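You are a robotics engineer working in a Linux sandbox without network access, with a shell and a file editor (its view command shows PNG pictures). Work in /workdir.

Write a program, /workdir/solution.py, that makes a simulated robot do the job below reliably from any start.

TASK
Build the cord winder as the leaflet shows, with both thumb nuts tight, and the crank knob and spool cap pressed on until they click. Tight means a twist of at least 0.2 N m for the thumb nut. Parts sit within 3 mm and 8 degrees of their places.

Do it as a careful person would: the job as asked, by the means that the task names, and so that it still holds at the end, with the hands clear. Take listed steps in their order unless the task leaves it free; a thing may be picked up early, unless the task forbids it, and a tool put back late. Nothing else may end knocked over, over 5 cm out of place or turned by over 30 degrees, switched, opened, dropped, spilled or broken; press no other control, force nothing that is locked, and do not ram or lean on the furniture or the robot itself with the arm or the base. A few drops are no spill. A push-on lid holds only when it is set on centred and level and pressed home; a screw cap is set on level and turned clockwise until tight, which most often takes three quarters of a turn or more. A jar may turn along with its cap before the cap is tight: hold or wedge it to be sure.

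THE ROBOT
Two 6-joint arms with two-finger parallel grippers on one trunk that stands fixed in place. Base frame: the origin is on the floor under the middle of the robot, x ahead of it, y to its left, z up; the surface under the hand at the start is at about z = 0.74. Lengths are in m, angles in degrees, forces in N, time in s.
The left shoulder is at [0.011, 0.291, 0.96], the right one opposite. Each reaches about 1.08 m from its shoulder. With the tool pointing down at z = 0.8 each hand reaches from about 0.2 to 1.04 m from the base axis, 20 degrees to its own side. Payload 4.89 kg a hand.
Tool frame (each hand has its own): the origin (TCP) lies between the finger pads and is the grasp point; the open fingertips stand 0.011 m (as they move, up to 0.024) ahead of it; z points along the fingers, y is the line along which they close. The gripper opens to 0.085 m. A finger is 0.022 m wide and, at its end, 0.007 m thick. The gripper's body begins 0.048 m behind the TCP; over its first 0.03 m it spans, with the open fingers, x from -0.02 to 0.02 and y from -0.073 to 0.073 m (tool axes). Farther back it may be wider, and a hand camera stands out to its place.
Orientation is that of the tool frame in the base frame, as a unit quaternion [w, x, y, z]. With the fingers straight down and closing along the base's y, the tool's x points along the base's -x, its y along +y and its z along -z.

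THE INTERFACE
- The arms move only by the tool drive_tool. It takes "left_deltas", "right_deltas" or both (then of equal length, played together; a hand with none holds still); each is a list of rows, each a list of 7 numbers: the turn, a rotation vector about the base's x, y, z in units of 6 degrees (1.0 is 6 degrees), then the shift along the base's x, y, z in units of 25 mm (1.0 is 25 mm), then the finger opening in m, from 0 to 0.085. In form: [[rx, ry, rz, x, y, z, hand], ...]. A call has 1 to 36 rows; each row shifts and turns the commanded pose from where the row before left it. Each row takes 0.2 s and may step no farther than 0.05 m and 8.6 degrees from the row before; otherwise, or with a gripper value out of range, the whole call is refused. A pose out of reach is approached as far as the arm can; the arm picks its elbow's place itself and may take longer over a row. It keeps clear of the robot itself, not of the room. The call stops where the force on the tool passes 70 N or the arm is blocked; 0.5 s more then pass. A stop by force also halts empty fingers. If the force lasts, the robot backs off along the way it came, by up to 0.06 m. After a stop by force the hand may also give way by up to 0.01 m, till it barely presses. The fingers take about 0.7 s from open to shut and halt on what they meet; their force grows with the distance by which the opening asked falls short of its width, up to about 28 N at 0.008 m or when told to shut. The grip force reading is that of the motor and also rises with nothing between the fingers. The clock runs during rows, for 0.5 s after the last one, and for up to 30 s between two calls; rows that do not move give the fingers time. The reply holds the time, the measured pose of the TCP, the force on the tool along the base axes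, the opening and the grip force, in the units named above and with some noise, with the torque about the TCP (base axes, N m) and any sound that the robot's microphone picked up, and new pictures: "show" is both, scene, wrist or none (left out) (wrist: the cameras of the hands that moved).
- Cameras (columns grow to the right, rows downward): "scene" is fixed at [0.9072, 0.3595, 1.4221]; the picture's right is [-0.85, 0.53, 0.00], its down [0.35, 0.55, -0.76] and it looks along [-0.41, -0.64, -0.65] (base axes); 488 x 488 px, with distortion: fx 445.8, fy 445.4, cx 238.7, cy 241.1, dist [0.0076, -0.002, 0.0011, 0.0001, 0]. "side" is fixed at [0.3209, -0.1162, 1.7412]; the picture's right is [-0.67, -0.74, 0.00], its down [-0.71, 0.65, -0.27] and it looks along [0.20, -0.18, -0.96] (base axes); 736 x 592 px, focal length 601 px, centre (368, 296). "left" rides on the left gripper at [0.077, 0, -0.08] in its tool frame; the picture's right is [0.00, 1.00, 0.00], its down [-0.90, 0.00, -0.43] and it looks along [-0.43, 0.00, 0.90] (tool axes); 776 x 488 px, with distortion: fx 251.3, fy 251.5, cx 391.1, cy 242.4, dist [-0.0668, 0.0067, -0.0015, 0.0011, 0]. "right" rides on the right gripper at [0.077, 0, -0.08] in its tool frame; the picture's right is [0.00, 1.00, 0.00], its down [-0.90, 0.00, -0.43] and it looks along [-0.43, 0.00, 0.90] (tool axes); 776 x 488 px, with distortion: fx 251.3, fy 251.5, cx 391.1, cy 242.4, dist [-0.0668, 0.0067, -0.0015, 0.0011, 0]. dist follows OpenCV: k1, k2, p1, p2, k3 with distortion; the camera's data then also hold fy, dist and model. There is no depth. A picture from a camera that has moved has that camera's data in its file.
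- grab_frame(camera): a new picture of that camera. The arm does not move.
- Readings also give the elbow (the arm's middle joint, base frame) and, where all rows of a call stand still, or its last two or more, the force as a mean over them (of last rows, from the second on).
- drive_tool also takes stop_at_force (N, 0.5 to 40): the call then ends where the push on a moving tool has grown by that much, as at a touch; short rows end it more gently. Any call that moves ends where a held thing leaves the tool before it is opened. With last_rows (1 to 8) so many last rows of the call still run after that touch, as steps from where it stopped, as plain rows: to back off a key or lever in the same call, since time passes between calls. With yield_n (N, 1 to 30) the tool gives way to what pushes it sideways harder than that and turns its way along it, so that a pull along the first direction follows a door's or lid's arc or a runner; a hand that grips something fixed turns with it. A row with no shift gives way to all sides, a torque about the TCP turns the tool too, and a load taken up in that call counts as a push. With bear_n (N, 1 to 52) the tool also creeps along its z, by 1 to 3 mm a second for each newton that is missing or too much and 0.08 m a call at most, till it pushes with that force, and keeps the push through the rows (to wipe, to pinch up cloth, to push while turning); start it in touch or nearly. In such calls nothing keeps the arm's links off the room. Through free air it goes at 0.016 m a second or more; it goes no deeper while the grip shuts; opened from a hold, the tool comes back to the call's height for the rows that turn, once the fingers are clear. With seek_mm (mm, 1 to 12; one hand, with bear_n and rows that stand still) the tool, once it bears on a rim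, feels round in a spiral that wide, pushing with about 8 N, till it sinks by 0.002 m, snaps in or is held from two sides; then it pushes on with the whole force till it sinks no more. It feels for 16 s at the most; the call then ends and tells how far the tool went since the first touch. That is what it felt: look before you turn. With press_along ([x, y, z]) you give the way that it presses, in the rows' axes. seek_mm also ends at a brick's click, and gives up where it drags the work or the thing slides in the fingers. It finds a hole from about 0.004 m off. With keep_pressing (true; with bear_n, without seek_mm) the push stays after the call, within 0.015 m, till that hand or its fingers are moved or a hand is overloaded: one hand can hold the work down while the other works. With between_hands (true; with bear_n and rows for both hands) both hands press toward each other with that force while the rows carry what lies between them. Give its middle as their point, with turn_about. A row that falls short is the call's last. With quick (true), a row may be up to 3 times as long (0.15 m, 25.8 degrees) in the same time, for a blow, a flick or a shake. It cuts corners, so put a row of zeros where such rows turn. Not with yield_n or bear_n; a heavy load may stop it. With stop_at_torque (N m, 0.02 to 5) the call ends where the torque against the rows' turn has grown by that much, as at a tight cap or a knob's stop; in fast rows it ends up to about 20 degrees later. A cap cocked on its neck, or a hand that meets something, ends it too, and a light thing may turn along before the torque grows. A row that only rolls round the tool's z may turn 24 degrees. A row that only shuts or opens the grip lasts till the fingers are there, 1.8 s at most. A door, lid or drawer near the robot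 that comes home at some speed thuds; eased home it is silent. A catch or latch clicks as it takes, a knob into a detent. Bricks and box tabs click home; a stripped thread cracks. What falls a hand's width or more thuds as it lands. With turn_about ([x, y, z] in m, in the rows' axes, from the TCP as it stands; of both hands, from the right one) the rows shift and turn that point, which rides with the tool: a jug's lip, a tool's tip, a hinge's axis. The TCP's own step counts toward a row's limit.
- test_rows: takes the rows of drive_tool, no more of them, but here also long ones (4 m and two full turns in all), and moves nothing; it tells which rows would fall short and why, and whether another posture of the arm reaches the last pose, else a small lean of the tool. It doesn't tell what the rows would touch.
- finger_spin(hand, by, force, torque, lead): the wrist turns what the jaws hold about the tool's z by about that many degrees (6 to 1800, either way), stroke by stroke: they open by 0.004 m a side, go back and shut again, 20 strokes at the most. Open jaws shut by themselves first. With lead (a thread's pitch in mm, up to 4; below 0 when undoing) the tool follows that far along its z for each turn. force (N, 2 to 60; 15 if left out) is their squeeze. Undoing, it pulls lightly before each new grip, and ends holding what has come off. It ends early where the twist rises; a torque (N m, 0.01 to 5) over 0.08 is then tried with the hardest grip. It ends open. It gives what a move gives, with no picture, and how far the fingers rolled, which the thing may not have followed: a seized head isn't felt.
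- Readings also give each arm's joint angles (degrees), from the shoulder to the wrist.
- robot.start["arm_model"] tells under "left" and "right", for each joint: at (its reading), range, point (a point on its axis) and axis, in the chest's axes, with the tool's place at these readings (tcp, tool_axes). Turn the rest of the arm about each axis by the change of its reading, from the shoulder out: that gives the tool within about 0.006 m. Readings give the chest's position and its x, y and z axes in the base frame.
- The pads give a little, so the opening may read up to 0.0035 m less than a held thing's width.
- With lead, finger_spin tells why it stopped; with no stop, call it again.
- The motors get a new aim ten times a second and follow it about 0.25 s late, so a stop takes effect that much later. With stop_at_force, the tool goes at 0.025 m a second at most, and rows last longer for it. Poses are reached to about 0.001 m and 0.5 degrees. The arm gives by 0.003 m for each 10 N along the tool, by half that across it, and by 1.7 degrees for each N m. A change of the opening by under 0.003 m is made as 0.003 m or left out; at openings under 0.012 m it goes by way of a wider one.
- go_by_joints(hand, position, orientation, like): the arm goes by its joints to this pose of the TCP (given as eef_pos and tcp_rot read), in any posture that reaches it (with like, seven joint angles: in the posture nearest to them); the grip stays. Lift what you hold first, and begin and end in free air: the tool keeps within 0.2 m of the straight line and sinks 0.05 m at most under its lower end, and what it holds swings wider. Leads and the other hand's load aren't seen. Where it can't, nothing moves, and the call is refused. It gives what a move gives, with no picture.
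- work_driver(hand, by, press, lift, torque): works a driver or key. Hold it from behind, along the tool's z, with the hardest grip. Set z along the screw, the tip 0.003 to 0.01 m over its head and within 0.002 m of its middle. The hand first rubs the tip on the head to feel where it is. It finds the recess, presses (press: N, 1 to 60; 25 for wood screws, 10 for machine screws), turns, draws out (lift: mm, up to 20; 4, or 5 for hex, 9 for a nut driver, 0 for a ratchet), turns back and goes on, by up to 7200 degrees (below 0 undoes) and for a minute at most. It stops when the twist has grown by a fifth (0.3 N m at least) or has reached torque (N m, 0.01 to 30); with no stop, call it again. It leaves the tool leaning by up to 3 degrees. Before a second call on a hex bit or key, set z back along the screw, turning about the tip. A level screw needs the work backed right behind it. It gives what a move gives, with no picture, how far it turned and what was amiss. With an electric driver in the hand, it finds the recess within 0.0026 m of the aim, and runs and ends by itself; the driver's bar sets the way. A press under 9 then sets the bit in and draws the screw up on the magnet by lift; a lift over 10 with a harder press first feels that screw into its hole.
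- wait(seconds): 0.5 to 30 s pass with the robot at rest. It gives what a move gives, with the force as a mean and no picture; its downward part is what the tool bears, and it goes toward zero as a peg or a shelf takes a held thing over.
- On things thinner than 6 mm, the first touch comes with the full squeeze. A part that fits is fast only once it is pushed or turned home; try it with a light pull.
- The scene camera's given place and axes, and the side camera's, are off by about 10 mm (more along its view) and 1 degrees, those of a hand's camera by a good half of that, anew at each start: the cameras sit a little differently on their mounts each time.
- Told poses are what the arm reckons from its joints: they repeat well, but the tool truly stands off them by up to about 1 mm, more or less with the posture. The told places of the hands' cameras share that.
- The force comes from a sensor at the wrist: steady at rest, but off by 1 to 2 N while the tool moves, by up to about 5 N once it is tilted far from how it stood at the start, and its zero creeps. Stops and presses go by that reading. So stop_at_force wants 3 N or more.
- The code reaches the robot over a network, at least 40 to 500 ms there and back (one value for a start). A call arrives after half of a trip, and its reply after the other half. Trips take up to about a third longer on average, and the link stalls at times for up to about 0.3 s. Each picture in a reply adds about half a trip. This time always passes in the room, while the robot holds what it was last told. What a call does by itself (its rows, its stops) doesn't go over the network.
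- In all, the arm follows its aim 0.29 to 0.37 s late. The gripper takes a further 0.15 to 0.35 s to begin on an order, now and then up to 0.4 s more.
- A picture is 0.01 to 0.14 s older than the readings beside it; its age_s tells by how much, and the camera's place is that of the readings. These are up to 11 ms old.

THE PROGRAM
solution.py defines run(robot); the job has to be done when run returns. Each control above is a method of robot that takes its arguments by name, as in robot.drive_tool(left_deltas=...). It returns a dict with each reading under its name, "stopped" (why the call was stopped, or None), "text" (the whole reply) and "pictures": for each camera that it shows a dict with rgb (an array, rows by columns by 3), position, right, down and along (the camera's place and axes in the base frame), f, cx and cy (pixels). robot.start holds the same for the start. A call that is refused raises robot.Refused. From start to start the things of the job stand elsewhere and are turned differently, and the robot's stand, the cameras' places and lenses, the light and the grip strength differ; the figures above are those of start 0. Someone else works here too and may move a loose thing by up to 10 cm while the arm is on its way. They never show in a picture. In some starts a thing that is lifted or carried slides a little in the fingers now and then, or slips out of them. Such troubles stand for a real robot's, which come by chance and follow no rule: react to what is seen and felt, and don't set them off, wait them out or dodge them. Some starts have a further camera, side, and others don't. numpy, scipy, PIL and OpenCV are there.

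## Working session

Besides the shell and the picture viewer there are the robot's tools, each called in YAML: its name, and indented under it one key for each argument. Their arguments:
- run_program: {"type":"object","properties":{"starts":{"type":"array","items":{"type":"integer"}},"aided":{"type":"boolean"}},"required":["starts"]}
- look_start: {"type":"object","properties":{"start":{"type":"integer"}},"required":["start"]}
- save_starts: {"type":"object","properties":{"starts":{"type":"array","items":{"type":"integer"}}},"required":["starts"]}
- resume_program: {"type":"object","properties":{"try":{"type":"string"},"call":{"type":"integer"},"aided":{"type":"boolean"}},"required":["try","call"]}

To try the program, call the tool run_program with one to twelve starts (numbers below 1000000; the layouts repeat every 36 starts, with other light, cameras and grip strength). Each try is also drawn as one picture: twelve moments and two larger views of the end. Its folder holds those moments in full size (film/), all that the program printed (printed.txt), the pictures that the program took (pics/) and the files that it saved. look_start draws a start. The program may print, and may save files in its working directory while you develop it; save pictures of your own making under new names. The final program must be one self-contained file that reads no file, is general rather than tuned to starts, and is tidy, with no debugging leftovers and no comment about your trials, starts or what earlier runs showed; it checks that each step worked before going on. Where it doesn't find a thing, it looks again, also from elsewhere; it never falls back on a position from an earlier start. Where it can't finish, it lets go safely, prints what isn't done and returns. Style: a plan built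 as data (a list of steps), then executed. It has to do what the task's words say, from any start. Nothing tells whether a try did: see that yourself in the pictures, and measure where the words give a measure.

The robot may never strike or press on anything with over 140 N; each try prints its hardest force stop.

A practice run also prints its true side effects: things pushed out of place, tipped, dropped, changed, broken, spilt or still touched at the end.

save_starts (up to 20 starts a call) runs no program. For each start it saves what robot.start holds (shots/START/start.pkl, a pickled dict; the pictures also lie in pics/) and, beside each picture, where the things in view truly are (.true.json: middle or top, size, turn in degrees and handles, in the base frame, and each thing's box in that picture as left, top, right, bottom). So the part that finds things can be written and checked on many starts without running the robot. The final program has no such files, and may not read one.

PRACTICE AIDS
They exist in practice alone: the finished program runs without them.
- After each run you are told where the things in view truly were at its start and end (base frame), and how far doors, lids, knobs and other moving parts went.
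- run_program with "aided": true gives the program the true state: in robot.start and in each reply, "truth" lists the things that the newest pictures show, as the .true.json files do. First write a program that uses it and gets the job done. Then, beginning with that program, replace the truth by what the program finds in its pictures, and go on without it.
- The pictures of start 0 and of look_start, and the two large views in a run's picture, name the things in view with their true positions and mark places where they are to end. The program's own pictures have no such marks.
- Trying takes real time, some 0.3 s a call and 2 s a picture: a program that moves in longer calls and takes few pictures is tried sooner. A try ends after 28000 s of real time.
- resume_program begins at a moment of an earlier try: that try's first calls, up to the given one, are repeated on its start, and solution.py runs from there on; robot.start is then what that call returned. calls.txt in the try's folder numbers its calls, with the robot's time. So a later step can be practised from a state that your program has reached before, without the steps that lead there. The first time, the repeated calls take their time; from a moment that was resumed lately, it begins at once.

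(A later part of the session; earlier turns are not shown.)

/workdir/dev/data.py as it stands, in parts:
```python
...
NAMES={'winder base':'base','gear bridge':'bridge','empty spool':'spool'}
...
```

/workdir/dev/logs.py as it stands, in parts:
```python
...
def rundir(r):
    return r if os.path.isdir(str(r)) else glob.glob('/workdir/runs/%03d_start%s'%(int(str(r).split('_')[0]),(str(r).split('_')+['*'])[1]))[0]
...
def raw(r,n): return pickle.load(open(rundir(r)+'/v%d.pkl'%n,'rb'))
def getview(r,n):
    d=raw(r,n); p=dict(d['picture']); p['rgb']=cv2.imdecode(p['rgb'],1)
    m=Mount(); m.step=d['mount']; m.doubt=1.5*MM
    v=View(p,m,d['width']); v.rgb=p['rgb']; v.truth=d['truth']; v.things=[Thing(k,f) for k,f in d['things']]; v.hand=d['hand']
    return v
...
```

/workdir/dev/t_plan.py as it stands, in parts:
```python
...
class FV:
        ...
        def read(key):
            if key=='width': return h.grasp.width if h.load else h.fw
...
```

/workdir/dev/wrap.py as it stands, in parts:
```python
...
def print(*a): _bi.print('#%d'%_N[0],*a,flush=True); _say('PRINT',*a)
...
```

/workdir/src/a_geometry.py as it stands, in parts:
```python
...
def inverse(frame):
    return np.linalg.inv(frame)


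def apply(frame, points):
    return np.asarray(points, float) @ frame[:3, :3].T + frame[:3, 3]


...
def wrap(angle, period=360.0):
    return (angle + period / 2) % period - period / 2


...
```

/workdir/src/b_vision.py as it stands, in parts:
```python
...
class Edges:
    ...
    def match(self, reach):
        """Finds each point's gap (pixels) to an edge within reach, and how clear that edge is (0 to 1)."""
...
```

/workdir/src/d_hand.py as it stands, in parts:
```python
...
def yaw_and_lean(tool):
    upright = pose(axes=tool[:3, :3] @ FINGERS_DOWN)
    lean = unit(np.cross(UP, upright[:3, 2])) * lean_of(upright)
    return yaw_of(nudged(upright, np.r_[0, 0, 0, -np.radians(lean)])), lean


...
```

run_program:
  starts: [1,3,6,9,14,16,21,22,25,26,28,32]
  aided: true

```text
start 1: the program ran to its end; ended at 850 s after 269 calls; force stops 0; side effects: none; picture: runs/015_start1/film.png
truly, at the start (base frame, m): winder base middle [0.808, -0.241, 0.764], turned 93.0 degrees; large gear middle [0.987, 0.057, 0.758], turned -38.0 degrees; idler gear middle [0.702, -0.074, 0.745], turned 84.0 degrees; spindle gear middle [0.63, -0.165, 0.778], turned 109.0 degrees; gear bridge middle [0.605, -0.229, 0.745], turned -4.0 degrees; crank middle [0.653, -0.543, 0.755], turned -11.0 degrees; empty spool middle [0.906, -0.312, 0.76], turned 154.0 degrees; cord guide middle [0.723, -0.463, 0.766], turned -154.0 degrees; thumb nut middle [0.785, -0.013, 0.747], turned -48.0 degrees; thumb nut middle [0.66, 0.122, 0.747], turned 104.0 degrees; crank knob middle [0.806, -0.593, 0.754], turned -104.0 degrees; spool cap middle [0.672, -0.32, 0.747], turned -12.0 degrees; blue lock plunger middle [0.725, 0.295, 0.756], turned -108.0 degrees;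 green lock plunger middle [0.705, 0.365, 0.756], turned -84.0 degrees; yellow lock plunger middle [0.805, 0.29, 0.756], turned -75.0 degrees
truly, at the end (base frame, m): winder base middle [0.807, -0.242, 0.764], turned 92.0 degrees; large gear middle [0.809, -0.289, 0.774], turned -83.0 degrees; idler gear middle [0.807, -0.243, 0.76], turned 132.0 degrees; spindle gear middle [0.806, -0.21, 0.793], turned 103.0 degrees; gear bridge middle [0.808, -0.259, 0.772], turned 92.0 degrees; crank middle [0.628, -0.473, 0.751], turned -111.0 degrees; empty spool middle [0.906, -0.312, 0.76], turned 154.0 degrees; cord guide middle [0.723, -0.463, 0.766], turned -154.0 degrees; thumb nut middle [0.804, -0.165, 0.784], turned -20.0 degrees; thumb nut middle [0.811, -0.353, 0.784], turned 126.0 degrees; crank knob middle [0.806, -0.593, 0.754], turned -104.0 degrees; spool cap middle [0.672, -0.32, 0.747], turned -12.0 degrees; nest plate middle [0.678, 0.555, 0.747], turned -92.0 degrees
#202 crank: the crank slipped from the fingers
#219 crank: the crank is not where it seemed to be
#235 crank: the crank is not where it seemed to be
#251 crank: the crank is not where it seemed to be
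#267 crank: the crank is not where it seemed to be
#267 Not done: put_on crank, press_on crank knob, put_on spool, press_on spool cap, put_on cord guide, turn_crank crank

start 3: the program ran to its end; ended at 247 s after 70 calls; force stops 0; side effects: none; picture: runs/015_start3/film.png
truly, at the start (base frame, m): winder base middle [0.85, -0.299, 0.764], turned -101.0 degrees; large gear middle [0.822, -0.08, 0.758], turned -176.0 degrees; idler gear middle [0.716, -0.107, 0.745], turned -75.0 degrees; spindle gear middle [0.867, 0.096, 0.778], turned -165.0 degrees; gear bridge middle [0.638, -0.283, 0.745], turned 164.0 degrees; crank middle [0.808, -0.675, 0.755], turned -20.0 degrees; empty spool middle [0.66, -0.489, 0.76], turned -100.0 degrees; cord guide middle [0.82, -0.515, 0.766], turned 49.0 degrees; thumb nut middle [0.815, -0.012, 0.747], turned -167.0 degrees; thumb nut middle [0.906, -0.003, 0.747], turned -172.0 degrees; crank knob middle [0.72, -0.415, 0.754], turned 160.0 degrees; spool cap middle [0.697, -0.626, 0.747], turned 43.0 degrees; blue lock plunger middle [0.725, 0.295, 0.756], turned -108.0 degrees; yellow lock plunger middle [0.805, 0.29, 0.756], turned -75.0 degrees; green lock plunger middle [0.705, 0.365, 0.756], turned -84.0 degrees; white lock plunger middle [0.785, 0.365, 0.756], turned -80.0 degrees
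truly, at the end (base frame, m): winder base middle [0.849, -0.299, 0.764], turned -101.0 degrees; large gear middle [0.829, -0.181, 0.772], turned 160.0 degrees; idler gear middle [0.716, -0.107, 0.745], turned -75.0 degrees; spindle gear middle [0.867, 0.096, 0.778], turned -165.0 degrees; gear bridge middle [0.638, -0.283, 0.745], turned 164.0 degrees; crank middle [0.808, -0.675, 0.755], turned -20.0 degrees; empty spool middle [0.66, -0.489, 0.76], turned -100.0 degrees; cord guide middle [0.82, -0.515, 0.766], turned 49.0 degrees; thumb nut middle [0.815, -0.012, 0.747], turned -167.0 degrees; thumb nut middle [0.906, -0.003, 0.747], turned -172.0 degrees; crank knob middle [0.72, -0.415, 0.754], turned 160.0 degrees; spool cap middle [0.697, -0.626, 0.747], turned 43.0 degrees; nest plate middle [0.678, 0.555, 0.747], turned -92.0 degrees
#26 large gear: the large gear slipped from the fingers
#35 large gear: the large gear is not where it seemed to be
#44 large gear: the large gear is not where it seemed to be
#57 large gear: the fingers did not close on the large gear as they should
#67 large gear: the large gear is not where it seemed to be
#67 Not done: put_on large gear, put_on spindle gear, put_on idler gear, put_on bridge, screw_on thumb nut, screw_on thumb nut, put_on crank, press_on crank knob, put_on spool, press_on spool cap, put_on cord guide, turn_crank crank

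start 6: the program ran to its end; ended at 933 s after 327 calls; force stops 0; side effects: none; picture: runs/015_start6/film.png
truly, at the start (base frame, m): winder base middle [0.81, -0.176, 0.764], turned -77.0 degrees; large gear middle [0.728, 0.053, 0.758], turned 106.0 degrees; idler gear middle [0.615, -0.221, 0.745], turned -110.0 degrees; spindle gear middle [0.975, 0.037, 0.778], turned -126.0 degrees; gear bridge middle [0.683, -0.145, 0.745], turned -92.0 degrees; crank middle [0.831, -0.553, 0.755], turned -123.0 degrees; empty spool middle [0.57, -0.412, 0.76], turned 135.0 degrees; cord guide middle [0.619, -0.316, 0.766], turned -83.0 degrees; thumb nut middle [0.526, -0.066, 0.747], turned 38.0 degrees; thumb nut middle [0.808, 0.035, 0.747], turned -88.0 degrees; crank knob middle [0.82, -0.381, 0.754], turned 54.0 degrees; spool cap middle [0.715, -0.398, 0.747], turned -176.0 degrees; blue lock plunger middle [0.725, 0.345, 0.756], turned -108.0 degrees; yellow lock plunger middle [0.805, 0.34, 0.756], turned -75.0 degrees; green lock plunger middle [0.705, 0.415, 0.756], turned -84.0 degrees
truly, at the end (base frame, m): winder base middle [0.81, -0.176, 0.764], turned -77.0 degrees; large gear middle [0.8, -0.131, 0.774], turned 94.0 degrees; idler gear middle [0.81, -0.176, 0.76], turned -36.0 degrees; spindle gear middle [0.817, -0.207, 0.793], turned -106.0 degrees; gear bridge middle [0.807, -0.159, 0.772], turned -77.0 degrees; crank middle [0.757, 0.022, 0.755], turned 161.0 degrees; empty spool middle [0.57, -0.412, 0.76], turned 135.0 degrees; cord guide middle [0.619, -0.316, 0.766], turned -83.0 degrees; thumb nut middle [0.785, -0.068, 0.784], turned 75.0 degrees; thumb nut middle [0.827, -0.251, 0.784], turned -42.0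 degrees; crank knob middle [0.739, 0.028, 0.768], turned 127.0 degrees; spool cap middle [0.715, -0.398, 0.747], turned -176.0 degrees; mug middle [0.03, -0.75, 0.907], turned 110.0 degrees; nest plate middle [0.678, 0.605, 0.747], turned -92.0 degrees
#78 idler gear: the idler gear does not go down
#252 crank knob: the crank knob does not sit in its place
#281 crank knob: the crank knob stays out of reach
#298 crank knob: the crank knob is not where it seemed to be
#311 crank knob: the crank knob is not where it seemed to be
#324 crank knob: the crank knob is not where it seemed to be
#324 Not done: press_on crank knob, put_on spool, press_on spool cap, put_on cord guide, turn_crank crank

start 9: the program ran to its end; ended at 785 s after 273 calls; force stops 0; side effects: none; picture: runs/015_start9/film.png
truly, at the start (base frame, m): winder base middle [0.625, -0.355, 0.764], turned -101.0 degrees; large gear middle [0.427, -0.176, 0.758], turned -120.0 degrees; idler gear middle [0.656, -0.16, 0.745], turned 0.0 degrees; spindle gear middle [0.749, -0.182, 0.778], turned 179.0 degrees; gear bridge middle [0.496, -0.447, 0.745], turned 91.0 degrees; crank middle [0.684, -0.664, 0.755], turned 151.0 degrees; empty spool middle [0.458, -0.7, 0.76], turned 176.0 degrees; cord guide middle [0.749, -0.603, 0.766], turned 23.0 degrees; thumb nut middle [0.797, -0.114, 0.747], turned -114.0 degrees; thumb nut middle [0.589, -0.146, 0.747], turned -147.0 degrees; crank knob middle [0.517, -0.308, 0.754], turned 154.0 degrees; spool cap middle [0.639, -0.555, 0.747], turned 59.0 degrees; blue lock plunger middle [0.575, 0.195, 0.756], turned -108.0 degrees
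truly, at the end (base frame, m): winder base middle [0.624, -0.356, 0.764], turned -101.0 degrees; large gear middle [0.633, -0.31, 0.774], turned -39.0 degrees; idler gear middle [0.625, -0.356, 0.76], turned -49.0 degrees; spindle gear middle [0.618, -0.388, 0.793], turned -150.0 degrees; gear bridge middle [0.628, -0.339, 0.772], turned -101.0 degrees; crank middle [0.62, -0.287, 0.789], turned 23.0 degrees; empty spool middle [0.458, -0.7, 0.76], turned 176.0 degrees; cord guide middle [0.749, -0.603, 0.766], turned 23.0 degrees; thumb nut middle [0.609, -0.431, 0.784], turned -107.0 degrees; thumb nut middle [0.646, -0.247, 0.784], turned 59.0 degrees; crank knob middle [0.633, -0.267, 0.794], turned 94.0 degrees; spool cap middle [0.639, -0.555, 0.747], turned 59.0 degrees; nest plate middle [0.528, 0.455, 0.747], turned -92.0 degrees; green lock plunger middle [0.555, 0.265, 0.756], turned -84.0 degrees
#208 crank knob: the crank knob does not sit in its place
#223 crank knob: the crank knob did not click
#252 crank knob: the crank knob is not where it seemed to be
#261 crank knob: the crank knob is not where it seemed to be
#270 crank knob: the crank knob is not where it seemed to be
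#270 Not done: press_on crank knob, put_on spool, press_on spool cap, put_on cord guide, turn_crank crank

start 14: the program ran to its end; ended at 462 s after 149 calls; force stops 0; side effects: none; picture: runs/015_start14/film.png
truly, at the start (base frame, m): winder base middle [0.685, -0.313, 0.764], turned 177.0 degrees; large gear middle [0.618, -0.126, 0.758], turned 76.0 degrees; idler gear middle [0.641, -0.043, 0.745], turned -144.0 degrees; spindle gear middle [0.832, 0.085, 0.778], turned -176.0 degrees; gear bridge middle [0.665, -0.503, 0.745], turned 9.0 degrees; crank middle [0.608, -0.579, 0.755], turned 9.0 degrees; empty spool middle [0.822, -0.425, 0.76], turned 104.0 degrees; cord guide middle [0.667, -0.721, 0.766], turned -6.0 degrees; thumb nut middle [0.701, -0.189, 0.747], turned 43.0 degrees; thumb nut middle [0.773, 0.118, 0.747], turned 173.0 degrees; crank knob middle [0.784, -0.658, 0.754], turned -55.0 degrees; spool cap middle [0.6, -0.404, 0.747], turned -48.0 degrees; blue lock plunger middle [0.675, 0.245, 0.756], turned -108.0 degrees; yellow lock plunger middle [0.755, 0.24, 0.756], turned -75.0 degrees; green lock plunger middle [0.655, 0.315, 0.756], turned -84.0 degrees; white lock plunger middle [0.735, 0.315, 0.756], turned -80.0 degrees
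truly, at the end (base frame, m): winder base middle [0.685, -0.31, 0.764], turned 178.0 degrees; large gear middle [0.732, -0.312, 0.774], turned -66.0 degrees; idler gear middle [0.685, -0.31, 0.76], turned 146.0 degrees; spindle gear middle [0.653, -0.31, 0.793], turned -172.0 degrees; gear bridge middle [0.702, -0.311, 0.772], turned 178.0 degrees; crank middle [0.608, -0.579, 0.755], turned 9.0 degrees; empty spool middle [0.822, -0.425, 0.76], turned 104.0 degrees; cord guide middle [0.667, -0.721, 0.766], turned -6.0 degrees; thumb nut middle [0.796, -0.313, 0.784], turned 179.0 degrees; thumb nut middle [0.773, 0.118, 0.747], turned 173.0 degrees; crank knob middle [0.784, -0.658, 0.754], turned -55.0 degrees; spool cap middle [0.6, -0.404, 0.747], turned -48.0 degrees; nest plate middle [0.628, 0.505, 0.747], turned -92.0 degrees
#138 thumb nut: the nut does not get tight
#145 thumb nut: the thumb nut slipped from the fingers
#146 thumb nut: no hand can get at the thumb nut
#147 thumb nut: no hand can get at the thumb nut
#147 thumb nut: no hand can get at the thumb nut
#147 Not done: screw_on thumb nut, screw_on thumb nut, put_on crank, press_on crank knob, put_on spool, press_on spool cap, put_on cord guide, turn_crank crank

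start 16: the program ran to its end; ended at 946 s after 316 calls; force stops 0; side effects: none; picture: runs/015_start16/film.png
truly, at the start (base frame, m): winder base middle [0.761, -0.245, 0.764], turned -89.0 degrees; large gear middle [0.596, -0.185, 0.758], turned 165.0 degrees; idler gear middle [0.794, 0.047, 0.745], turned 170.0 degrees; spindle gear middle [0.856, -0.163, 0.778], turned -73.0 degrees; gear bridge middle [0.504, -0.021, 0.745], turned 90.0 degrees; crank middle [0.575, -0.452, 0.755], turned -98.0 degrees; empty spool middle [0.713, -0.489, 0.76], turned -44.0 degrees; cord guide middle [0.622, -0.448, 0.766], turned 14.0 degrees; thumb nut middle [0.714, -0.05, 0.747], turned 12.0 degrees; thumb nut middle [0.735, 0.098, 0.747], turned -100.0 degrees; crank knob middle [0.816, -0.481, 0.754], turned -121.0 degrees; spool cap middle [0.802, -0.556, 0.747], turned 71.0 degrees
truly, at the end (base frame, m): winder base middle [0.761, -0.245, 0.764], turned -89.0 degrees; large gear middle [0.76, -0.198, 0.774], turned 100.0 degrees; idler gear middle [0.761, -0.245, 0.76], turned -89.0 degrees; spindle gear middle [0.761, -0.277, 0.793], turned -77.0 degrees; gear bridge middle [0.76, -0.228, 0.772], turned -89.0 degrees; crank middle [0.757, -0.181, 0.794], turned 99.0 degrees; empty spool middle [0.713, -0.489, 0.76], turned -44.0 degrees; cord guide middle [0.622, -0.448, 0.766], turned 14.0 degrees; thumb nut middle [0.758, -0.134, 0.784], turned -146.0 degrees; thumb nut middle [0.763, -0.322, 0.784], turned -99.0 degrees; crank knob middle [0.827, -0.178, 0.749], turned -131.0 degrees; spool cap middle [0.802, -0.556, 0.747], turned 71.0 degrees; nest plate middle [0.628, 0.605, 0.747], turned -92.0 degrees; green lock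 plunger middle [0.655, 0.415, 0.756], turned -84.0 degrees
#71 bridge: the bridge does not sit in its place
#101 bridge: the bridge stays out of reach
#247 crank knob: the crank knob did not click
#266 crank knob: the crank knob is not where it seemed to be
#282 crank knob: the crank knob is not where it seemed to be
#298 crank knob: the crank knob is not where it seemed to be
#314 crank knob: the crank knob is not where it seemed to be
#314 Not done: press_on crank knob, put_on spool, press_on spool cap, put_on cord guide, turn_crank crank

start 21: the program ran to its end; ended at 826 s after 302 calls; force stops 0; side effects: none; picture: runs/015_start21/film.png
truly, at the start (base frame, m): winder base middle [0.79, -0.22, 0.764], turned -90.0 degrees; large gear middle [0.732, 0.007, 0.758], turned 85.0 degrees; idler gear middle [0.883, -0.182, 0.745], turned 20.0 degrees; spindle gear middle [0.972, 0.056, 0.778], turned -161.0 degrees; gear bridge middle [0.617, -0.137, 0.745], turned -33.0 degrees; crank middle [0.861, -0.493, 0.755], turned 151.0 degrees; empty spool middle [0.557, -0.281, 0.76], turned -158.0 degrees; cord guide middle [0.702, -0.561, 0.766], turned -66.0 degrees; thumb nut middle [0.823, 0.14, 0.747], turned -39.0 degrees; thumb nut middle [0.886, -0.289, 0.747], turned 158.0 degrees; crank knob middle [0.984, -0.453, 0.754], turned -140.0 degrees; spool cap middle [0.875, -0.395, 0.747], turned -113.0 degrees; blue lock plunger middle [0.725, 0.345, 0.756], turned -108.0 degrees; yellow lock plunger middle [0.805, 0.34, 0.756], turned -75.0 degrees
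truly, at the end (base frame, m): winder base middle [0.789, -0.22, 0.764], turned -90.0 degrees; large gear middle [0.789, -0.172, 0.774], turned -26.0 degrees; idler gear middle [0.788, -0.22, 0.76], turned 139.0 degrees; spindle gear middle [0.789, -0.252, 0.793], turned 120.0 degrees; gear bridge middle [0.788, -0.202, 0.772], turned -90.0 degrees; crank middle [0.805, -0.163, 0.793], turned 34.0 degrees; empty spool middle [0.789, -0.252, 0.799], turned -171.0 degrees; cord guide middle [0.788, -0.334, 0.78], turned -90.0 degrees; thumb nut middle [0.789, -0.297, 0.784], turned 39.0 degrees; thumb nut middle [0.789, -0.109, 0.784], turned -116.0 degrees; crank knob middle [0.823, -0.152, 0.803], turned 156.0 degrees; spool cap middle [0.789, -0.252, 0.828], turned 168.0 degrees; nest plate middle [0.678, 0.605, 0.747], turned -92.0 degrees
#294 crank: the crank does not stand as the leaflet shows it
#300 The cord winder is built.

start 22: the program crashed; ended at 183 s after 63 calls; force stops 0; side effects: gear idler is still touched; picture: runs/015_start22/film.png
truly, at the start (base frame, m): winder base middle [0.741, -0.254, 0.764], turned -91.0 degrees; large gear middle [0.611, -0.023, 0.758], turned 58.0 degrees; idler gear middle [0.641, -0.213, 0.745], turned -158.0 degrees; spindle gear middle [0.598, -0.146, 0.778], turned -109.0 degrees; gear bridge middle [0.52, -0.384, 0.745], turned -51.0 degrees; crank middle [0.835, -0.462, 0.755], turned 86.0 degrees; empty spool middle [0.775, -0.551, 0.76], turned -89.0 degrees; cord guide middle [0.862, -0.182, 0.766], turned 158.0 degrees; thumb nut middle [0.921, 0.068, 0.747], turned -19.0 degrees; thumb nut middle [0.826, -0.279, 0.747], turned 103.0 degrees; crank knob middle [0.718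, -0.539, 0.754], turned 164.0 degrees; spool cap middle [0.964, -0.495, 0.747], turned 32.0 degrees; blue lock plunger middle [0.675, 0.345, 0.756], turned -108.0 degrees; yellow lock plunger middle [0.755, 0.34, 0.756], turned -75.0 degrees; leaflet middle [0.997, -0.237, 0.873], turned -90.0 degrees
truly, at the end (base frame, m): winder base middle [0.741, -0.254, 0.764], turned -91.0 degrees; large gear middle [0.742, -0.207, 0.774], turned -29.0 degrees; idler gear middle [0.742, -0.253, 0.774], turned -28.0 degrees; spindle gear middle [0.741, -0.286, 0.793], turned -142.0 degrees; gear bridge middle [0.52, -0.384, 0.745], turned -51.0 degrees; crank middle [0.835, -0.462, 0.755], turned 86.0 degrees; empty spool middle [0.775, -0.551, 0.76], turned -89.0 degrees; cord guide middle [0.862, -0.182, 0.766], turned 158.0 degrees; thumb nut middle [0.921, 0.068, 0.747], turned -19.0 degrees; thumb nut middle [0.826, -0.279, 0.747], turned 103.0 degrees; crank knob middle [0.718, -0.539, 0.754], turned 164.0 degrees; spool cap middle [0.964, -0.495, 0.747], turned 32.0 degrees; leaflet middle [0.997, -0.237, 0.873], turned -90.0 degrees; nest plate middle [0.628, 0.605, 0.747], turned -92.0 degrees; green lock plunger middle [0.655, 0.415, 0.756], turned -84.0 degrees
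#63 idler gear: the idler gear does not go down
#63 idler gear: there is no room to set the idler gear down
#63 idler gear: there is no room to set the idler gear down
#63 idler gear: there is no room to set the idler gear down
#63 idler gear: there is no room to set the idler gear down
#63 Not done: put_on idler gear, put_on bridge, screw_on thumb nut, screw_on thumb nut, put_on crank, press_on crank knob, put_on spool, press_on spool cap, put_on cord guide, turn_crank crank
Traceback (most recent call last):
  File "solution.py", line 1424, in run
    try: _run(_Robot(robot))
         ~~~~^^^^^^^^^^^^^^^
  File "solution.py", line 1354, in run
    builder.clear_hands()
    ~~~~~~~~~~~~~~~~~~~^^
  File "solution.py", line 1312, in clear_hands
    self.set_down(hand)
    ~~~~~~~~~~~~~^^^^^^
  File "solution.py", line 1389, in g
    out=f(self,*a,**k)
  File "solution.py", line 1037, in set_down
    raise Setback(f"there is no room to set the {part.kind} down")
<run_path>.Setback: there is no room to set the idler gear down

start 25: the program ran to its end; ended at 803 s after 300 calls; force stops 0; side effects: none; picture: runs/015_start25/film.png
truly, at the start (base frame, m): winder base middle [0.857, -0.245, 0.764], turned -92.0 degrees; large gear middle [1.021, -0.025, 0.758], turned 166.0 degrees; idler gear middle [0.9, 0.058, 0.745], turned 149.0 degrees; spindle gear middle [0.808, -0.049, 0.778], turned -131.0 degrees; gear bridge middle [0.73, -0.147, 0.745], turned -97.0 degrees; crank middle [0.647, -0.439, 0.755], turned 12.0 degrees; empty spool middle [0.686, -0.309, 0.76], turned 119.0 degrees; cord guide middle [0.806, -0.599, 0.766], turned -34.0 degrees; thumb nut middle [0.975, 0.158, 0.747], turned -23.0 degrees; thumb nut middle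 [0.861, -0.035, 0.747], turned -4.0 degrees; crank knob middle [0.75, -0.299, 0.754], turned -118.0 degrees; spool cap middle [0.94, -0.263, 0.747], turned 53.0 degrees; blue lock plunger middle [0.775, 0.345, 0.756], turned -108.0 degrees; green lock plunger middle [0.755, 0.415, 0.756], turned -84.0 degrees; yellow lock plunger middle [0.855, 0.34, 0.756], turned -75.0 degrees; white lock plunger middle [0.835, 0.415, 0.756], turned -80.0 degrees
truly, at the end (base frame, m): winder base middle [0.856, -0.245, 0.764], turned -92.0 degrees; large gear middle [0.859, -0.198, 0.774], turned 35.0 degrees; idler gear middle [0.856, -0.245, 0.76], turned -90.0 degrees; spindle gear middle [0.856, -0.277, 0.793], turned 106.0 degrees; gear bridge middle [0.858, -0.228, 0.772], turned -92.0 degrees; crank middle [0.874, -0.188, 0.793], turned 34.0 degrees; empty spool middle [0.856, -0.277, 0.799], turned 55.0 degrees; cord guide middle [0.852, -0.359, 0.78], turned -92.0 degrees; thumb nut middle [0.854, -0.322, 0.784], turned 49.0 degrees; thumb nut middle [0.861, -0.134, 0.784], turned 61.0 degrees; crank knob middle [0.892, -0.177, 0.803], turned -130.0 degrees; spool cap middle [0.856, -0.277, 0.828], turned -58.0 degrees; mug middle [0.08, -0.75, 0.907], turned 110.0 degrees
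#298 The cord winder is built.

start 26: the program crashed; ended at 805 s after 293 calls; force stops 0; side effects: winder guide is still touched; picture: runs/015_start26/film.png
truly, at the start (base frame, m): winder base middle [0.462, -0.284, 0.764], turned -103.0 degrees; large gear middle [0.475, -0.03, 0.758], turned 50.0 degrees; idler gear middle [0.757, -0.156, 0.745], turned -1.0 degrees; spindle gear middle [0.638, -0.305, 0.778], turned 31.0 degrees; gear bridge middle [0.58, -0.258, 0.745], turned -89.0 degrees; crank middle [0.721, -0.461, 0.755], turned 85.0 degrees; empty spool middle [0.714, -0.372, 0.76], turned 117.0 degrees; cord guide middle [0.635, -0.505, 0.766], turned 27.0 degrees; thumb nut middle [0.689, -0.176, 0.747], turned 103.0 degrees; thumb nut middle [0.807, -0.264, 0.747], turned 131.0 degrees; crank knob middle [0.658, -0.227, 0.754], turned -101.0 degrees; spool cap middle [0.847, -0.555, 0.747], turned -152.0 degrees
truly, at the end (base frame, m): winder base middle [0.46, -0.284, 0.764], turned -103.0 degrees; large gear middle [0.47, -0.238, 0.774], turned 137.0 degrees; idler gear middle [0.46, -0.283, 0.76], turned 9.0 degrees; spindle gear middle [0.453, -0.315, 0.793], turned 26.0 degrees; gear bridge middle [0.464, -0.267, 0.772], turned -103.0 degrees; crank middle [0.475, -0.222, 0.793], turned 75.0 degrees; empty spool middle [0.453, -0.315, 0.799], turned 148.0 degrees; cord guide middle [0.436, -0.397, 0.795], turned 77.0 degrees; thumb nut middle [0.484, -0.176, 0.784], turned 165.0 degrees; thumb nut middle [0.443, -0.359, 0.784], turned 99.0 degrees; crank knob middle [0.48, -0.202, 0.806], turned -98.0 degrees; spool cap middle [0.453, -0.315, 0.828], turned -156.0 degrees
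#244 cord guide: the cord guide does not sit in its place
#274 cord guide: the cord guide stays out of reach
#293 cord guide: the cord guide does not go down
#293 cord guide: there is no room to set the cord guide down
#293 cord guide: there is no room to set the cord guide down
#293 Not done: put_on cord guide, turn_crank crank
Traceback (most recent call last):
  File "solution.py", line 1424, in run
    try: _run(_Robot(robot))
         ~~~~^^^^^^^^^^^^^^^
  File "solution.py", line 1354, in run
    builder.clear_hands()
    ~~~~~~~~~~~~~~~~~~~^^
  File "solution.py", line 1312, in clear_hands
    self.set_down(hand)
    ~~~~~~~~~~~~~^^^^^^
  File "solution.py", line 1389, in g
    out=f(self,*a,**k)
  File "solution.py", line 1037, in set_down
    raise Setback(f"there is no room to set the {part.kind} down")
<run_path>.Setback: there is no room to set the cord guide down

start 28: the program ran to its end; ended at 517 s after 169 calls; force stops 0; side effects: winder nut is still touched; picture: runs/015_start28/film.png
truly, at the start (base frame, m): winder base middle [0.707, -0.253, 0.764], turned 11.0 degrees; large gear middle [0.905, -0.075, 0.758], turned 103.0 degrees; idler gear middle [0.916, 0.016, 0.745], turned -138.0 degrees; spindle gear middle [0.722, -0.121, 0.778], turned -57.0 degrees; gear bridge middle [0.697, -0.4, 0.745], turned 0.0 degrees; crank middle [0.804, -0.494, 0.755], turned 24.0 degrees; empty spool middle [0.907, -0.213, 0.76], turned -172.0 degrees; cord guide middle [0.571, -0.536, 0.766], turned -21.0 degrees; thumb nut middle [1.008, -0.016, 0.747], turned 118.0 degrees; thumb nut middle [0.803, 0.119, 0.747], turned -45.0 degrees; crank knob middle [0.531, -0.418, 0.754], turned 90.0 degrees; spool cap middle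 [0.853, -0.61, 0.747], turned 130.0 degrees; blue lock plunger middle [0.725, 0.295, 0.756], turned -108.0 degrees; yellow lock plunger middle [0.805, 0.29, 0.756], turned -75.0 degrees; green lock plunger middle [0.705, 0.365, 0.756], turned -84.0 degrees; white lock plunger middle [0.785, 0.365, 0.756], turned -80.0 degrees
truly, at the end (base frame, m): winder base middle [0.707, -0.253, 0.764], turned 11.0 degrees; large gear middle [0.661, -0.262, 0.774], turned 17.0 degrees; idler gear middle [0.707, -0.252, 0.76], turned 158.0 degrees; spindle gear middle [0.739, -0.246, 0.793], turned -98.0 degrees; gear bridge middle [0.691, -0.256, 0.772], turned 11.0 degrees; crank middle [0.804, -0.494, 0.755], turned 24.0 degrees; empty spool middle [0.907, -0.213, 0.76], turned -172.0 degrees; cord guide middle [0.571, -0.536, 0.766], turned -21.0 degrees; thumb nut middle [1.008, -0.016, 0.747], turned 118.0 degrees; thumb nut middle [0.358, -0.521, 1.031], turned 165.0 degrees; crank knob middle [0.531, -0.418, 0.754], turned 90.0 degrees; spool cap middle [0.853, -0.61, 0.747], turned 130.0 degrees; nest plate middle [0.678, 0.555, 0.747], turned -92.0 degrees
#119 thumb nut: the thumb nut slipped from the fingers
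#133 thumb nut: the thumb nut is not where it seemed to be
#165 thumb nut: the nut does not run down
#166 thumb nut: there is no room to turn the nut
#167 thumb nut: there is no room to turn the nut
#167 Not done: screw_on thumb nut, screw_on thumb nut, put_on crank, press_on crank knob, put_on spool, press_on spool cap, put_on cord guide, turn_crank crank

start 32: the program ran to its end; ended at 978 s after 382 calls; force stops 0; side effects: none; picture: runs/015_start32/film.png
truly, at the start (base frame, m): winder base middle [0.831, -0.349, 0.764], turned -90.0 degrees; large gear middle [0.73, -0.284, 0.758], turned 41.0 degrees; idler gear middle [0.717, -0.024, 0.745], turned 179.0 degrees; spindle gear middle [0.709, 0.081, 0.778], turned -23.0 degrees; gear bridge middle [0.638, -0.063, 0.745], turned 95.0 degrees; crank middle [0.672, -0.691, 0.755], turned 3.0 degrees; empty spool middle [1.0, -0.628, 0.76], turned 161.0 degrees; cord guide middle [0.741, -0.477, 0.766], turned 61.0 degrees; thumb nut middle [0.929, 0.05, 0.747], turned 97.0 degrees; thumb nut middle [0.911, -0.179, 0.747], turned -64.0 degrees; crank knob middle [0.549, -0.382, 0.754], turned -149.0 degrees; spool cap middle [0.768, -0.63, 0.747], turned 39.0 degrees; blue lock plunger middle [0.725, 0.245, 0.756], turned -108.0 degrees; yellow lock plunger middle [0.805, 0.24, 0.756], turned -75.0 degrees; green lock plunger middle [0.705, 0.315, 0.756], turned -84.0 degrees; white lock plunger middle [0.785, 0.315, 0.756], turned -80.0 degrees
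truly, at the end (base frame, m): winder base middle [0.83, -0.349, 0.764], turned -90.0 degrees; large gear middle [0.831, -0.302, 0.774], turned -33.0 degrees; idler gear middle [0.83, -0.348, 0.76], turned 167.0 degrees; spindle gear middle [0.83, -0.381, 0.793], turned -21.0 degrees; gear bridge middle [0.83, -0.332, 0.772], turned -90.0 degrees; crank middle [0.831, -0.285, 0.793], turned 88.0 degrees; empty spool middle [0.83, -0.381, 0.799], turned -76.0 degrees; cord guide middle [0.831, -0.57, 0.766], turned 29.0 degrees; thumb nut middle [0.83, -0.426, 0.784], turned 132.0 degrees; thumb nut middle [0.831, -0.238, 0.784], turned 148.0 degrees; crank knob middle [0.832, -0.265, 0.806], turned -164.0 degrees; spool cap middle [0.83, -0.381, 0.828], turned 47.0 degrees; nest plate middle [0.678, 0.505, 0.747], turned -92.0 degrees
#122 thumb nut: the thumb nut is not where it seemed to be
#131 thumb nut: the thumb nut is not where it seemed to be
#289 cord guide: the cord guide does not sit in its place
#319 cord guide: the cord guide stays out of reach
#328 cord guide: the cord guide is not where it seemed to be
#353 cord guide: the cord guide does not go down
#374 cord guide: the cord guide does not go down
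#374 Not done: put_on cord guide, turn_crank crank
```

```bash
cd /workdir; cat > dev/lg.sh <<'E'
#!/bin/sh
# lg.sh run_start from to
awk -v a=$2 -v b=$3 '{n=substr($1,2)+0; if(n>=a&&n<=b) print}' runs/$(echo $1 | awk -F_ '{printf "%03d_start%s",$1,$2}')/dev.log | sed "s/drive_ right //; s/drive_ left/L/; s/'stop_at_force': /sf/; s/'bear_n': /bear/; s/stopped in row/row/; s/ (right hand)//; s/np.float64//g; s/  */ /g" | cut -c1-${4:-150}
E
chmod +x dev/lg.sh; dev/lg.sh 15_1 196 206; echo; dev/lg.sh 15_3 20 30; echo;  dev/lg.sh 15_28 108 166 | grep -v stop_at_torque; grep -h "heard" runs/015_*/dev.log | grep -v snap | cut -c1-200
```

```text
#196 t571 grasp crank right lean 0 roll 24
#197 t575 recognise crank True [-0.5 0.5 -0.4] 0.74
#197 t575 grasp crank right lean 0 roll 24
#199 t582 {sf6} [ 637. -539.8 764.9] F [ 0. -0.3 0.5] w48.5 
#200 t584 held crank w23.8 [ 0.2 0.2 0.1 0.2 -0. 0.5]
#201 t586 {} [ 684.5 -469.4 836.6] F [-0.2 -0.1 -0.2] w0.0 row 5: the held thing left the tool 
#202 t587 PRINT crank: the crank slipped from the fingers
#203 t588 grasp crank right lean 0 roll 5
#204 t592 recognise crank False [1.1 0.4 4.8] 0.09

#20 t80 grasp large gear right lean 0 roll -31
#21 t85 recognise large gear True [-0.2 -0.2 0.7] 0.59
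#21 t85 grasp large gear right lean 0 roll -31
#23 t93 {sf6} [821.5 -78.9 775. ] F [-0.9 0.7 0.7] w42.5 
#24 t95 held large gear w17.6 [ 1. 0.2 -0.1 -0. -0.2 0.1]
#25 t98 {} [ 856.3 -250.8 840.5] F [-0.8 1.2 0. ] w0.0 row 9: the held thing left the tool 
#26 t100 PRINT large gear: the large gear slipped from the fingers
#27 t102 grasp large gear right lean 0 roll -63
#28 t105 recognise large gear True [-2.4 1.4 72.2] 0.62
#28 t105 grasp large gear right lean 0 roll -61
#29 t109 grasp large gear right lean 0 roll -65
#30 t112 recognise large gear True [ -0.5 -0.9 129.4] 0.61
#30 t112 grasp large gear right lean 0 roll -66

#109 t312 L {sf4} [739.2 59. 766.1] F [-0.8 -0.7 0.8] w26.0 row 7 (left hand): force 
#111 t316 set down thumb nut [740.3 59.8 747.5]
#111 t316 grasp thumb nut right lean 0 roll 43
#114 t328 recognise thumb nut True [-2.9 1.1 -0.3] 0.72
#114 t328 grasp thumb nut right lean 0 roll 42
#116 t335 {sf6} [737.2 60. 766.4] F [ 0. 0.7 -0.2] w49.6 
#117 t337 held thumb nut w26.0 [-0.1 0.1 -0.4 0.1 0.2 -0.3]
#118 t340 {} [ 641.3 -172.3 840.7] F [ 0. 0.1 -0.4] w0.0 row 10: the held thing left the tool 
#119 t342 PRINT thumb nut: the thumb nut slipped from the fingers
#120 t343 arc [ 150.2 -169.8]
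#120 t343 grasp thumb nut right lean 0 roll 95
#121 t346 recognise thumb nut False [-3.9 1.2 -0. ] 0.06
#124 t360 seek thumb nut [ 639.1 -175.8 747.5] -> thumb nut [ 687.3 -165.9 747.5]
#124 t360 grasp thumb nut right lean 0 roll 66
#125 t364 recognise thumb nut True [ 0.5 -0.8 2.6] 0.66
#125 t364 grasp thumb nut right lean 0 roll 68
#127 t371 {sf6} [ 688.2 -167.4 766.2] F [0.2 0.5 0.3] w49.3 
#127 t371 grasp thumb nut right lean 0 roll 71
#128 t373 recognise thumb nut True [ 0.1 0.6 -1.6] 0.69
#128 t373 grasp thumb nut right lean 0 roll 69
#130 t380 {sf6} [ 687.5 -167.3 766. ] F [ 0.6 0.4 -0.4] w49.3 
#130 t380 grasp thumb nut right lean 0 roll 70
#131 t383 recognise thumb nut True [0.3 0.9 2.2] 0.66
#131 t383 grasp thumb nut right lean 0 roll 72
#133 t390 {sf6} [ 687.9 -167.5 765.7] F [-0.2 1.1 0.3] w49.3 
#133 t390 PRINT thumb nut: the thumb nut is not where it seemed to be
#134 t392 arc [ 150.2 -169.8]
#134 t392 grasp thumb nut right lean 0 roll 72
#135 t394 recognise thumb nut True [ 0.2 0.6 -0.5] 0.69
#135 t394 grasp thumb nut right lean 0 roll 72
#137 t401 {sf6} [ 687.4 -166.9 765.7] F [0.1 0.6 0.2] w49.3 
#138 t403 held thumb nut w26.0 [ 0.2 -0.1 0.5 0.1 0.1 0.7]
#139 t407 base [ 0.6 -0.7 0. ] 0.86
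#139 t407 hold [ 0.1 0. 0. -0. 0. 0. ] 0.30
#140 t409 base [-0.4 -0.3 0. ] 0.85
#140 t409 hold [-0.1 0.1 -0. -0. -0. 0. ] 0.32
#142 t413 {sf4} [ 599.6 -275.3 803.6] F [ 0.1 1. -0.1] w26.0 
#143 t415 {bear4} [ 599.7 -275.3 802.5] F [-1.3 0.6 6.2] w26.0 
#143 t415 lowered [-0. -0.7 -0.4 0. -0. -0.1]
#144 t419 {bear4} [ 598.1 -275.2 801.2] F [-3.1 0.7 3.8] w25.2 
#146 t425 base [ 0.3 -0. -0.1] 0.86
#165 t506 PRINT thumb nut: the nut does not run down
#166 t508 PRINT thumb nut: there is no room to turn the nut
```

```bash
cd /workdir; cat > dev/held.py <<'E'
# true pose of the held part against the tool at each picture
exec(open('/workdir/dev/logs.py').read())
import re
def held(r):
    rd=rundir(r); log=open(rd+'/dev.log').read().splitlines(); cur=None; out=[]
    for l in log:
        m=re.match(r'#(\d+) t(\d+)\s+(held|hold|lowered|set down|PRINT)\s*(.*)',l)
        if not m: continue
        n=int(m[1])
        if m[3] in('held','hold'):
            if m[3]=='held': cur=m[4].split(' w')[0]; ref=None
            if not os.path.exists(rd+'/v%d.pkl'%n): continue
            v=getview(r,n); ts=[t for t in v.truth if NAMES.get(t['name'],t['name'])==cur]
            if not ts: continue
            t=min(ts,key=lambda t:np.linalg.norm(np.array(t['centre'])-v.tool[:3,3])); loc=apply(inverse(v.tool),t['centre'])*1000
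            if m[3]=='held': ref=loc; y0=t['yaw']-yaw_and_lean(v.tool)[0]; continue
            if ref is None: continue
            d=loc-ref
            est=np.array([float(x) for x in m[4].split(']')[0][1:].split()])
            if np.abs(d).max()>1.6 or t['tilt']>2 or np.abs(est[:5]).max()>1: print(os.path.basename(rd),n,cur,'true d',d,'tilt',t['tilt'],'dyaw %.0f'%wrap(t['yaw']-yaw_and_lean(v.tool)[0]-y0),'toollean %.0f'%np.linalg.norm(yaw_and_lean(v.tool)[1]),'w%.1f'%(raw(r,n)['width']*1000),'| est',m[4])
for r in sys.argv[1:]: held(r)
E
python dev/held.py runs/015_start*
```

```text
015_start21 40 spindle gear true d [0.  1.1 0.2] tilt 0 dyaw 0 toollean 20 w16.0 | est [ 2.   0.4 -1.   3.2  4.1  3. ] 0.47
015_start21 92 thumb nut true d [ 0.2  1.8 -0.1] tilt 1 dyaw 0 toollean 1 w25.6 | est [ 0.2  0.2 -0.   0.  -0.  -0. ] 0.77
015_start21 93 thumb nut true d [0.3 1.8 0.4] tilt 1 dyaw -0 toollean 1 w25.6 | est [ 0.1  0.2 -0.   0.  -0.  -0. ] 0.82
015_start21 148 thumb nut true d [0.8 1.1 0.5] tilt 1 dyaw -0 toollean 1 w25.6 | est [ 1.2  0.7  0.   2.6 -4.5  0. ] 0.86
015_start21 149 thumb nut true d [0.2 0.8 0.3] tilt 5 dyaw -0 toollean 5 w25.6 | est [-0.1  0.1  0.  -0.   0.  -0. ] 0.89
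015_start21 252 spool true d [1.8 0.2 0.2] tilt 0 dyaw -0 toollean 0 w45.2 | est [ 0.  -0.  -0.   0.   0.  -0.2] 0.73
015_start22 53 idler gear true d [-2.7  0.7 -5.7] tilt 1 dyaw -0 toollean 0 w42.9 | est [  3.3  -2.9   4.1 -25.8 -25.6   0.6] 0.33
015_start22 54 idler gear true d [-1.6  0.9 -7.1] tilt 37 dyaw 4 toollean 37 w42.9 | est [ 0.2 -0.4  0.   0.  -0.  -1.5] 0.32
015_start26 261 cord guide true d [-0.2  0.4 -0.4] tilt 0 dyaw -0 toollean 0 w23.9 | est [-0.4 -0.  -0.  -0.   1.9  0.4] 0.47
015_start26 282 cord guide true d [ 0.2  0.  -2.3] tilt 0 dyaw -0 toollean 0 w23.9 | est [-10.1   0.7  11.3  -0.    3.8  -0.5] 0.60
015_start26 283 cord guide true d [ 0.3 -0.1 -2.1] tilt 4 dyaw 0 toollean 4 w23.9 | est [ 0.   0.  -0.  -0.   0.   0.2] 0.56
015_start28 139 thumb nut true d [-0.3 -0.  -0.3] tilt 180 dyaw 0 toollean 0 w26.0 | est [ 0.1  0.   0.  -0.   0.   0. ] 0.30
015_start28 140 thumb nut true d [-0.9 -0.4  0.1] tilt 180 dyaw 0 toollean 0 w26.0 | est [-0.1  0.1 -0.  -0.  -0.   0. ] 0.32
015_start32 254 spool true d [ 1.6 -0.6 -0.4] tilt 1 dyaw -0 toollean 0 w46.0 | est [ 0.   0.   0.  -0.   0.  -0.1] 0.72
015_start32 315 cord guide true d [-1.   0.1 -0.3] tilt 0 dyaw 0 toollean 10 w23.9 | est [-1.7 -0.   0.   0.   0.   1.3] 0.56
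015_start32 343 cord guide true d [0.9 0.3 0.3] tilt 1 dyaw 0 toollean 0 w23.9 | est [ 0.8  0.   0.4  0.  -2.7  0.3] 0.76
015_start32 344 cord guide true d [ 0.8  0.3 -0.5] tilt 3 dyaw 0 toollean 3 w23.9 | est [-0.  -0.  -0.   0.  -0.  -0.4] 0.59
015_start32 354 cord guide true d [0.2 0.2 0.2] tilt 3 dyaw 1 toollean 3 w23.9 | est [ 0.1 -0.   0.   0.   0.  -0. ] 0.72
015_start6 66 idler gear true d [ 0.4  0.9 -6.2] tilt 0 dyaw 1 toollean 0 w42.9 | est [ 0.   0.1  6.   0.1 -0.1  0.2] 0.68
015_start6 67 idler gear true d [-0.1  1.3 -5.9] tilt 0 dyaw 1 toollean 0 w42.9 | est [ 0.   0.   0.  -0.   0.  -0.2] 0.66
015_start6 79 idler gear true d [-0.2  0.1 -6.2] tilt 1 dyaw 0 toollean 1 w42.9 | est [-0.  -0.  -0.   0.  -0.   0.3] 0.55
015_start6 259 crank knob true d [-1.   0.4 -0.4] tilt 3 dyaw 0 toollean 0 w18.9 | est [ 2.5 -2.2 -3.3 -2.2 -0.4 -3.8] 0.57
015_start6 268 crank knob true d [-3.5  0.5  3.6] tilt 15 dyaw -0 toollean 0 w18.9 | est [ 2.7  1.5 -0.  -0.   0.  -0. ] 0.36
015_start9 72 bridge true d [1.5 0.5 3.9] tilt 1 dyaw -0 toollean 0 w31.9 | est [ 0.1 -0.1 -4.7  0.  -1.4  0.1] 0.75
015_start9 73 bridge true d [1.3 0.6 4.7] tilt 0 dyaw -0 toollean 1 w31.9 | est [ 0.  0.  0.  0. -0.  0.] 0.73
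015_start9 86 thumb nut true d [-0.2 -2.  -0.5] tilt 0 dyaw 0 toollean 0 w25.3 | est [ 0.2 -0.4  0.  -0.  -0.  -0. ] 0.81
015_start9 87 thumb nut true d [-0.3 -2.2 -0.4] tilt 0 dyaw -0 toollean 0 w25.3 | est [-0.  -0.  -0.  -0.  -0.   0.1] 0.81
015_start9 213 crank knob true d [0.1 0.  0.3] tilt 3 dyaw 1 toollean 0 w19.1 | est [-0. -0. -0. -0. -0.  0.] 0.54
015_start9 214 crank knob true d [ 0.7 -0.1  0.3] tilt 3 dyaw 0 toollean 0 w19.1 | est [-0.   0.1  0.  -0.  -0.   0.1] 0.50
```

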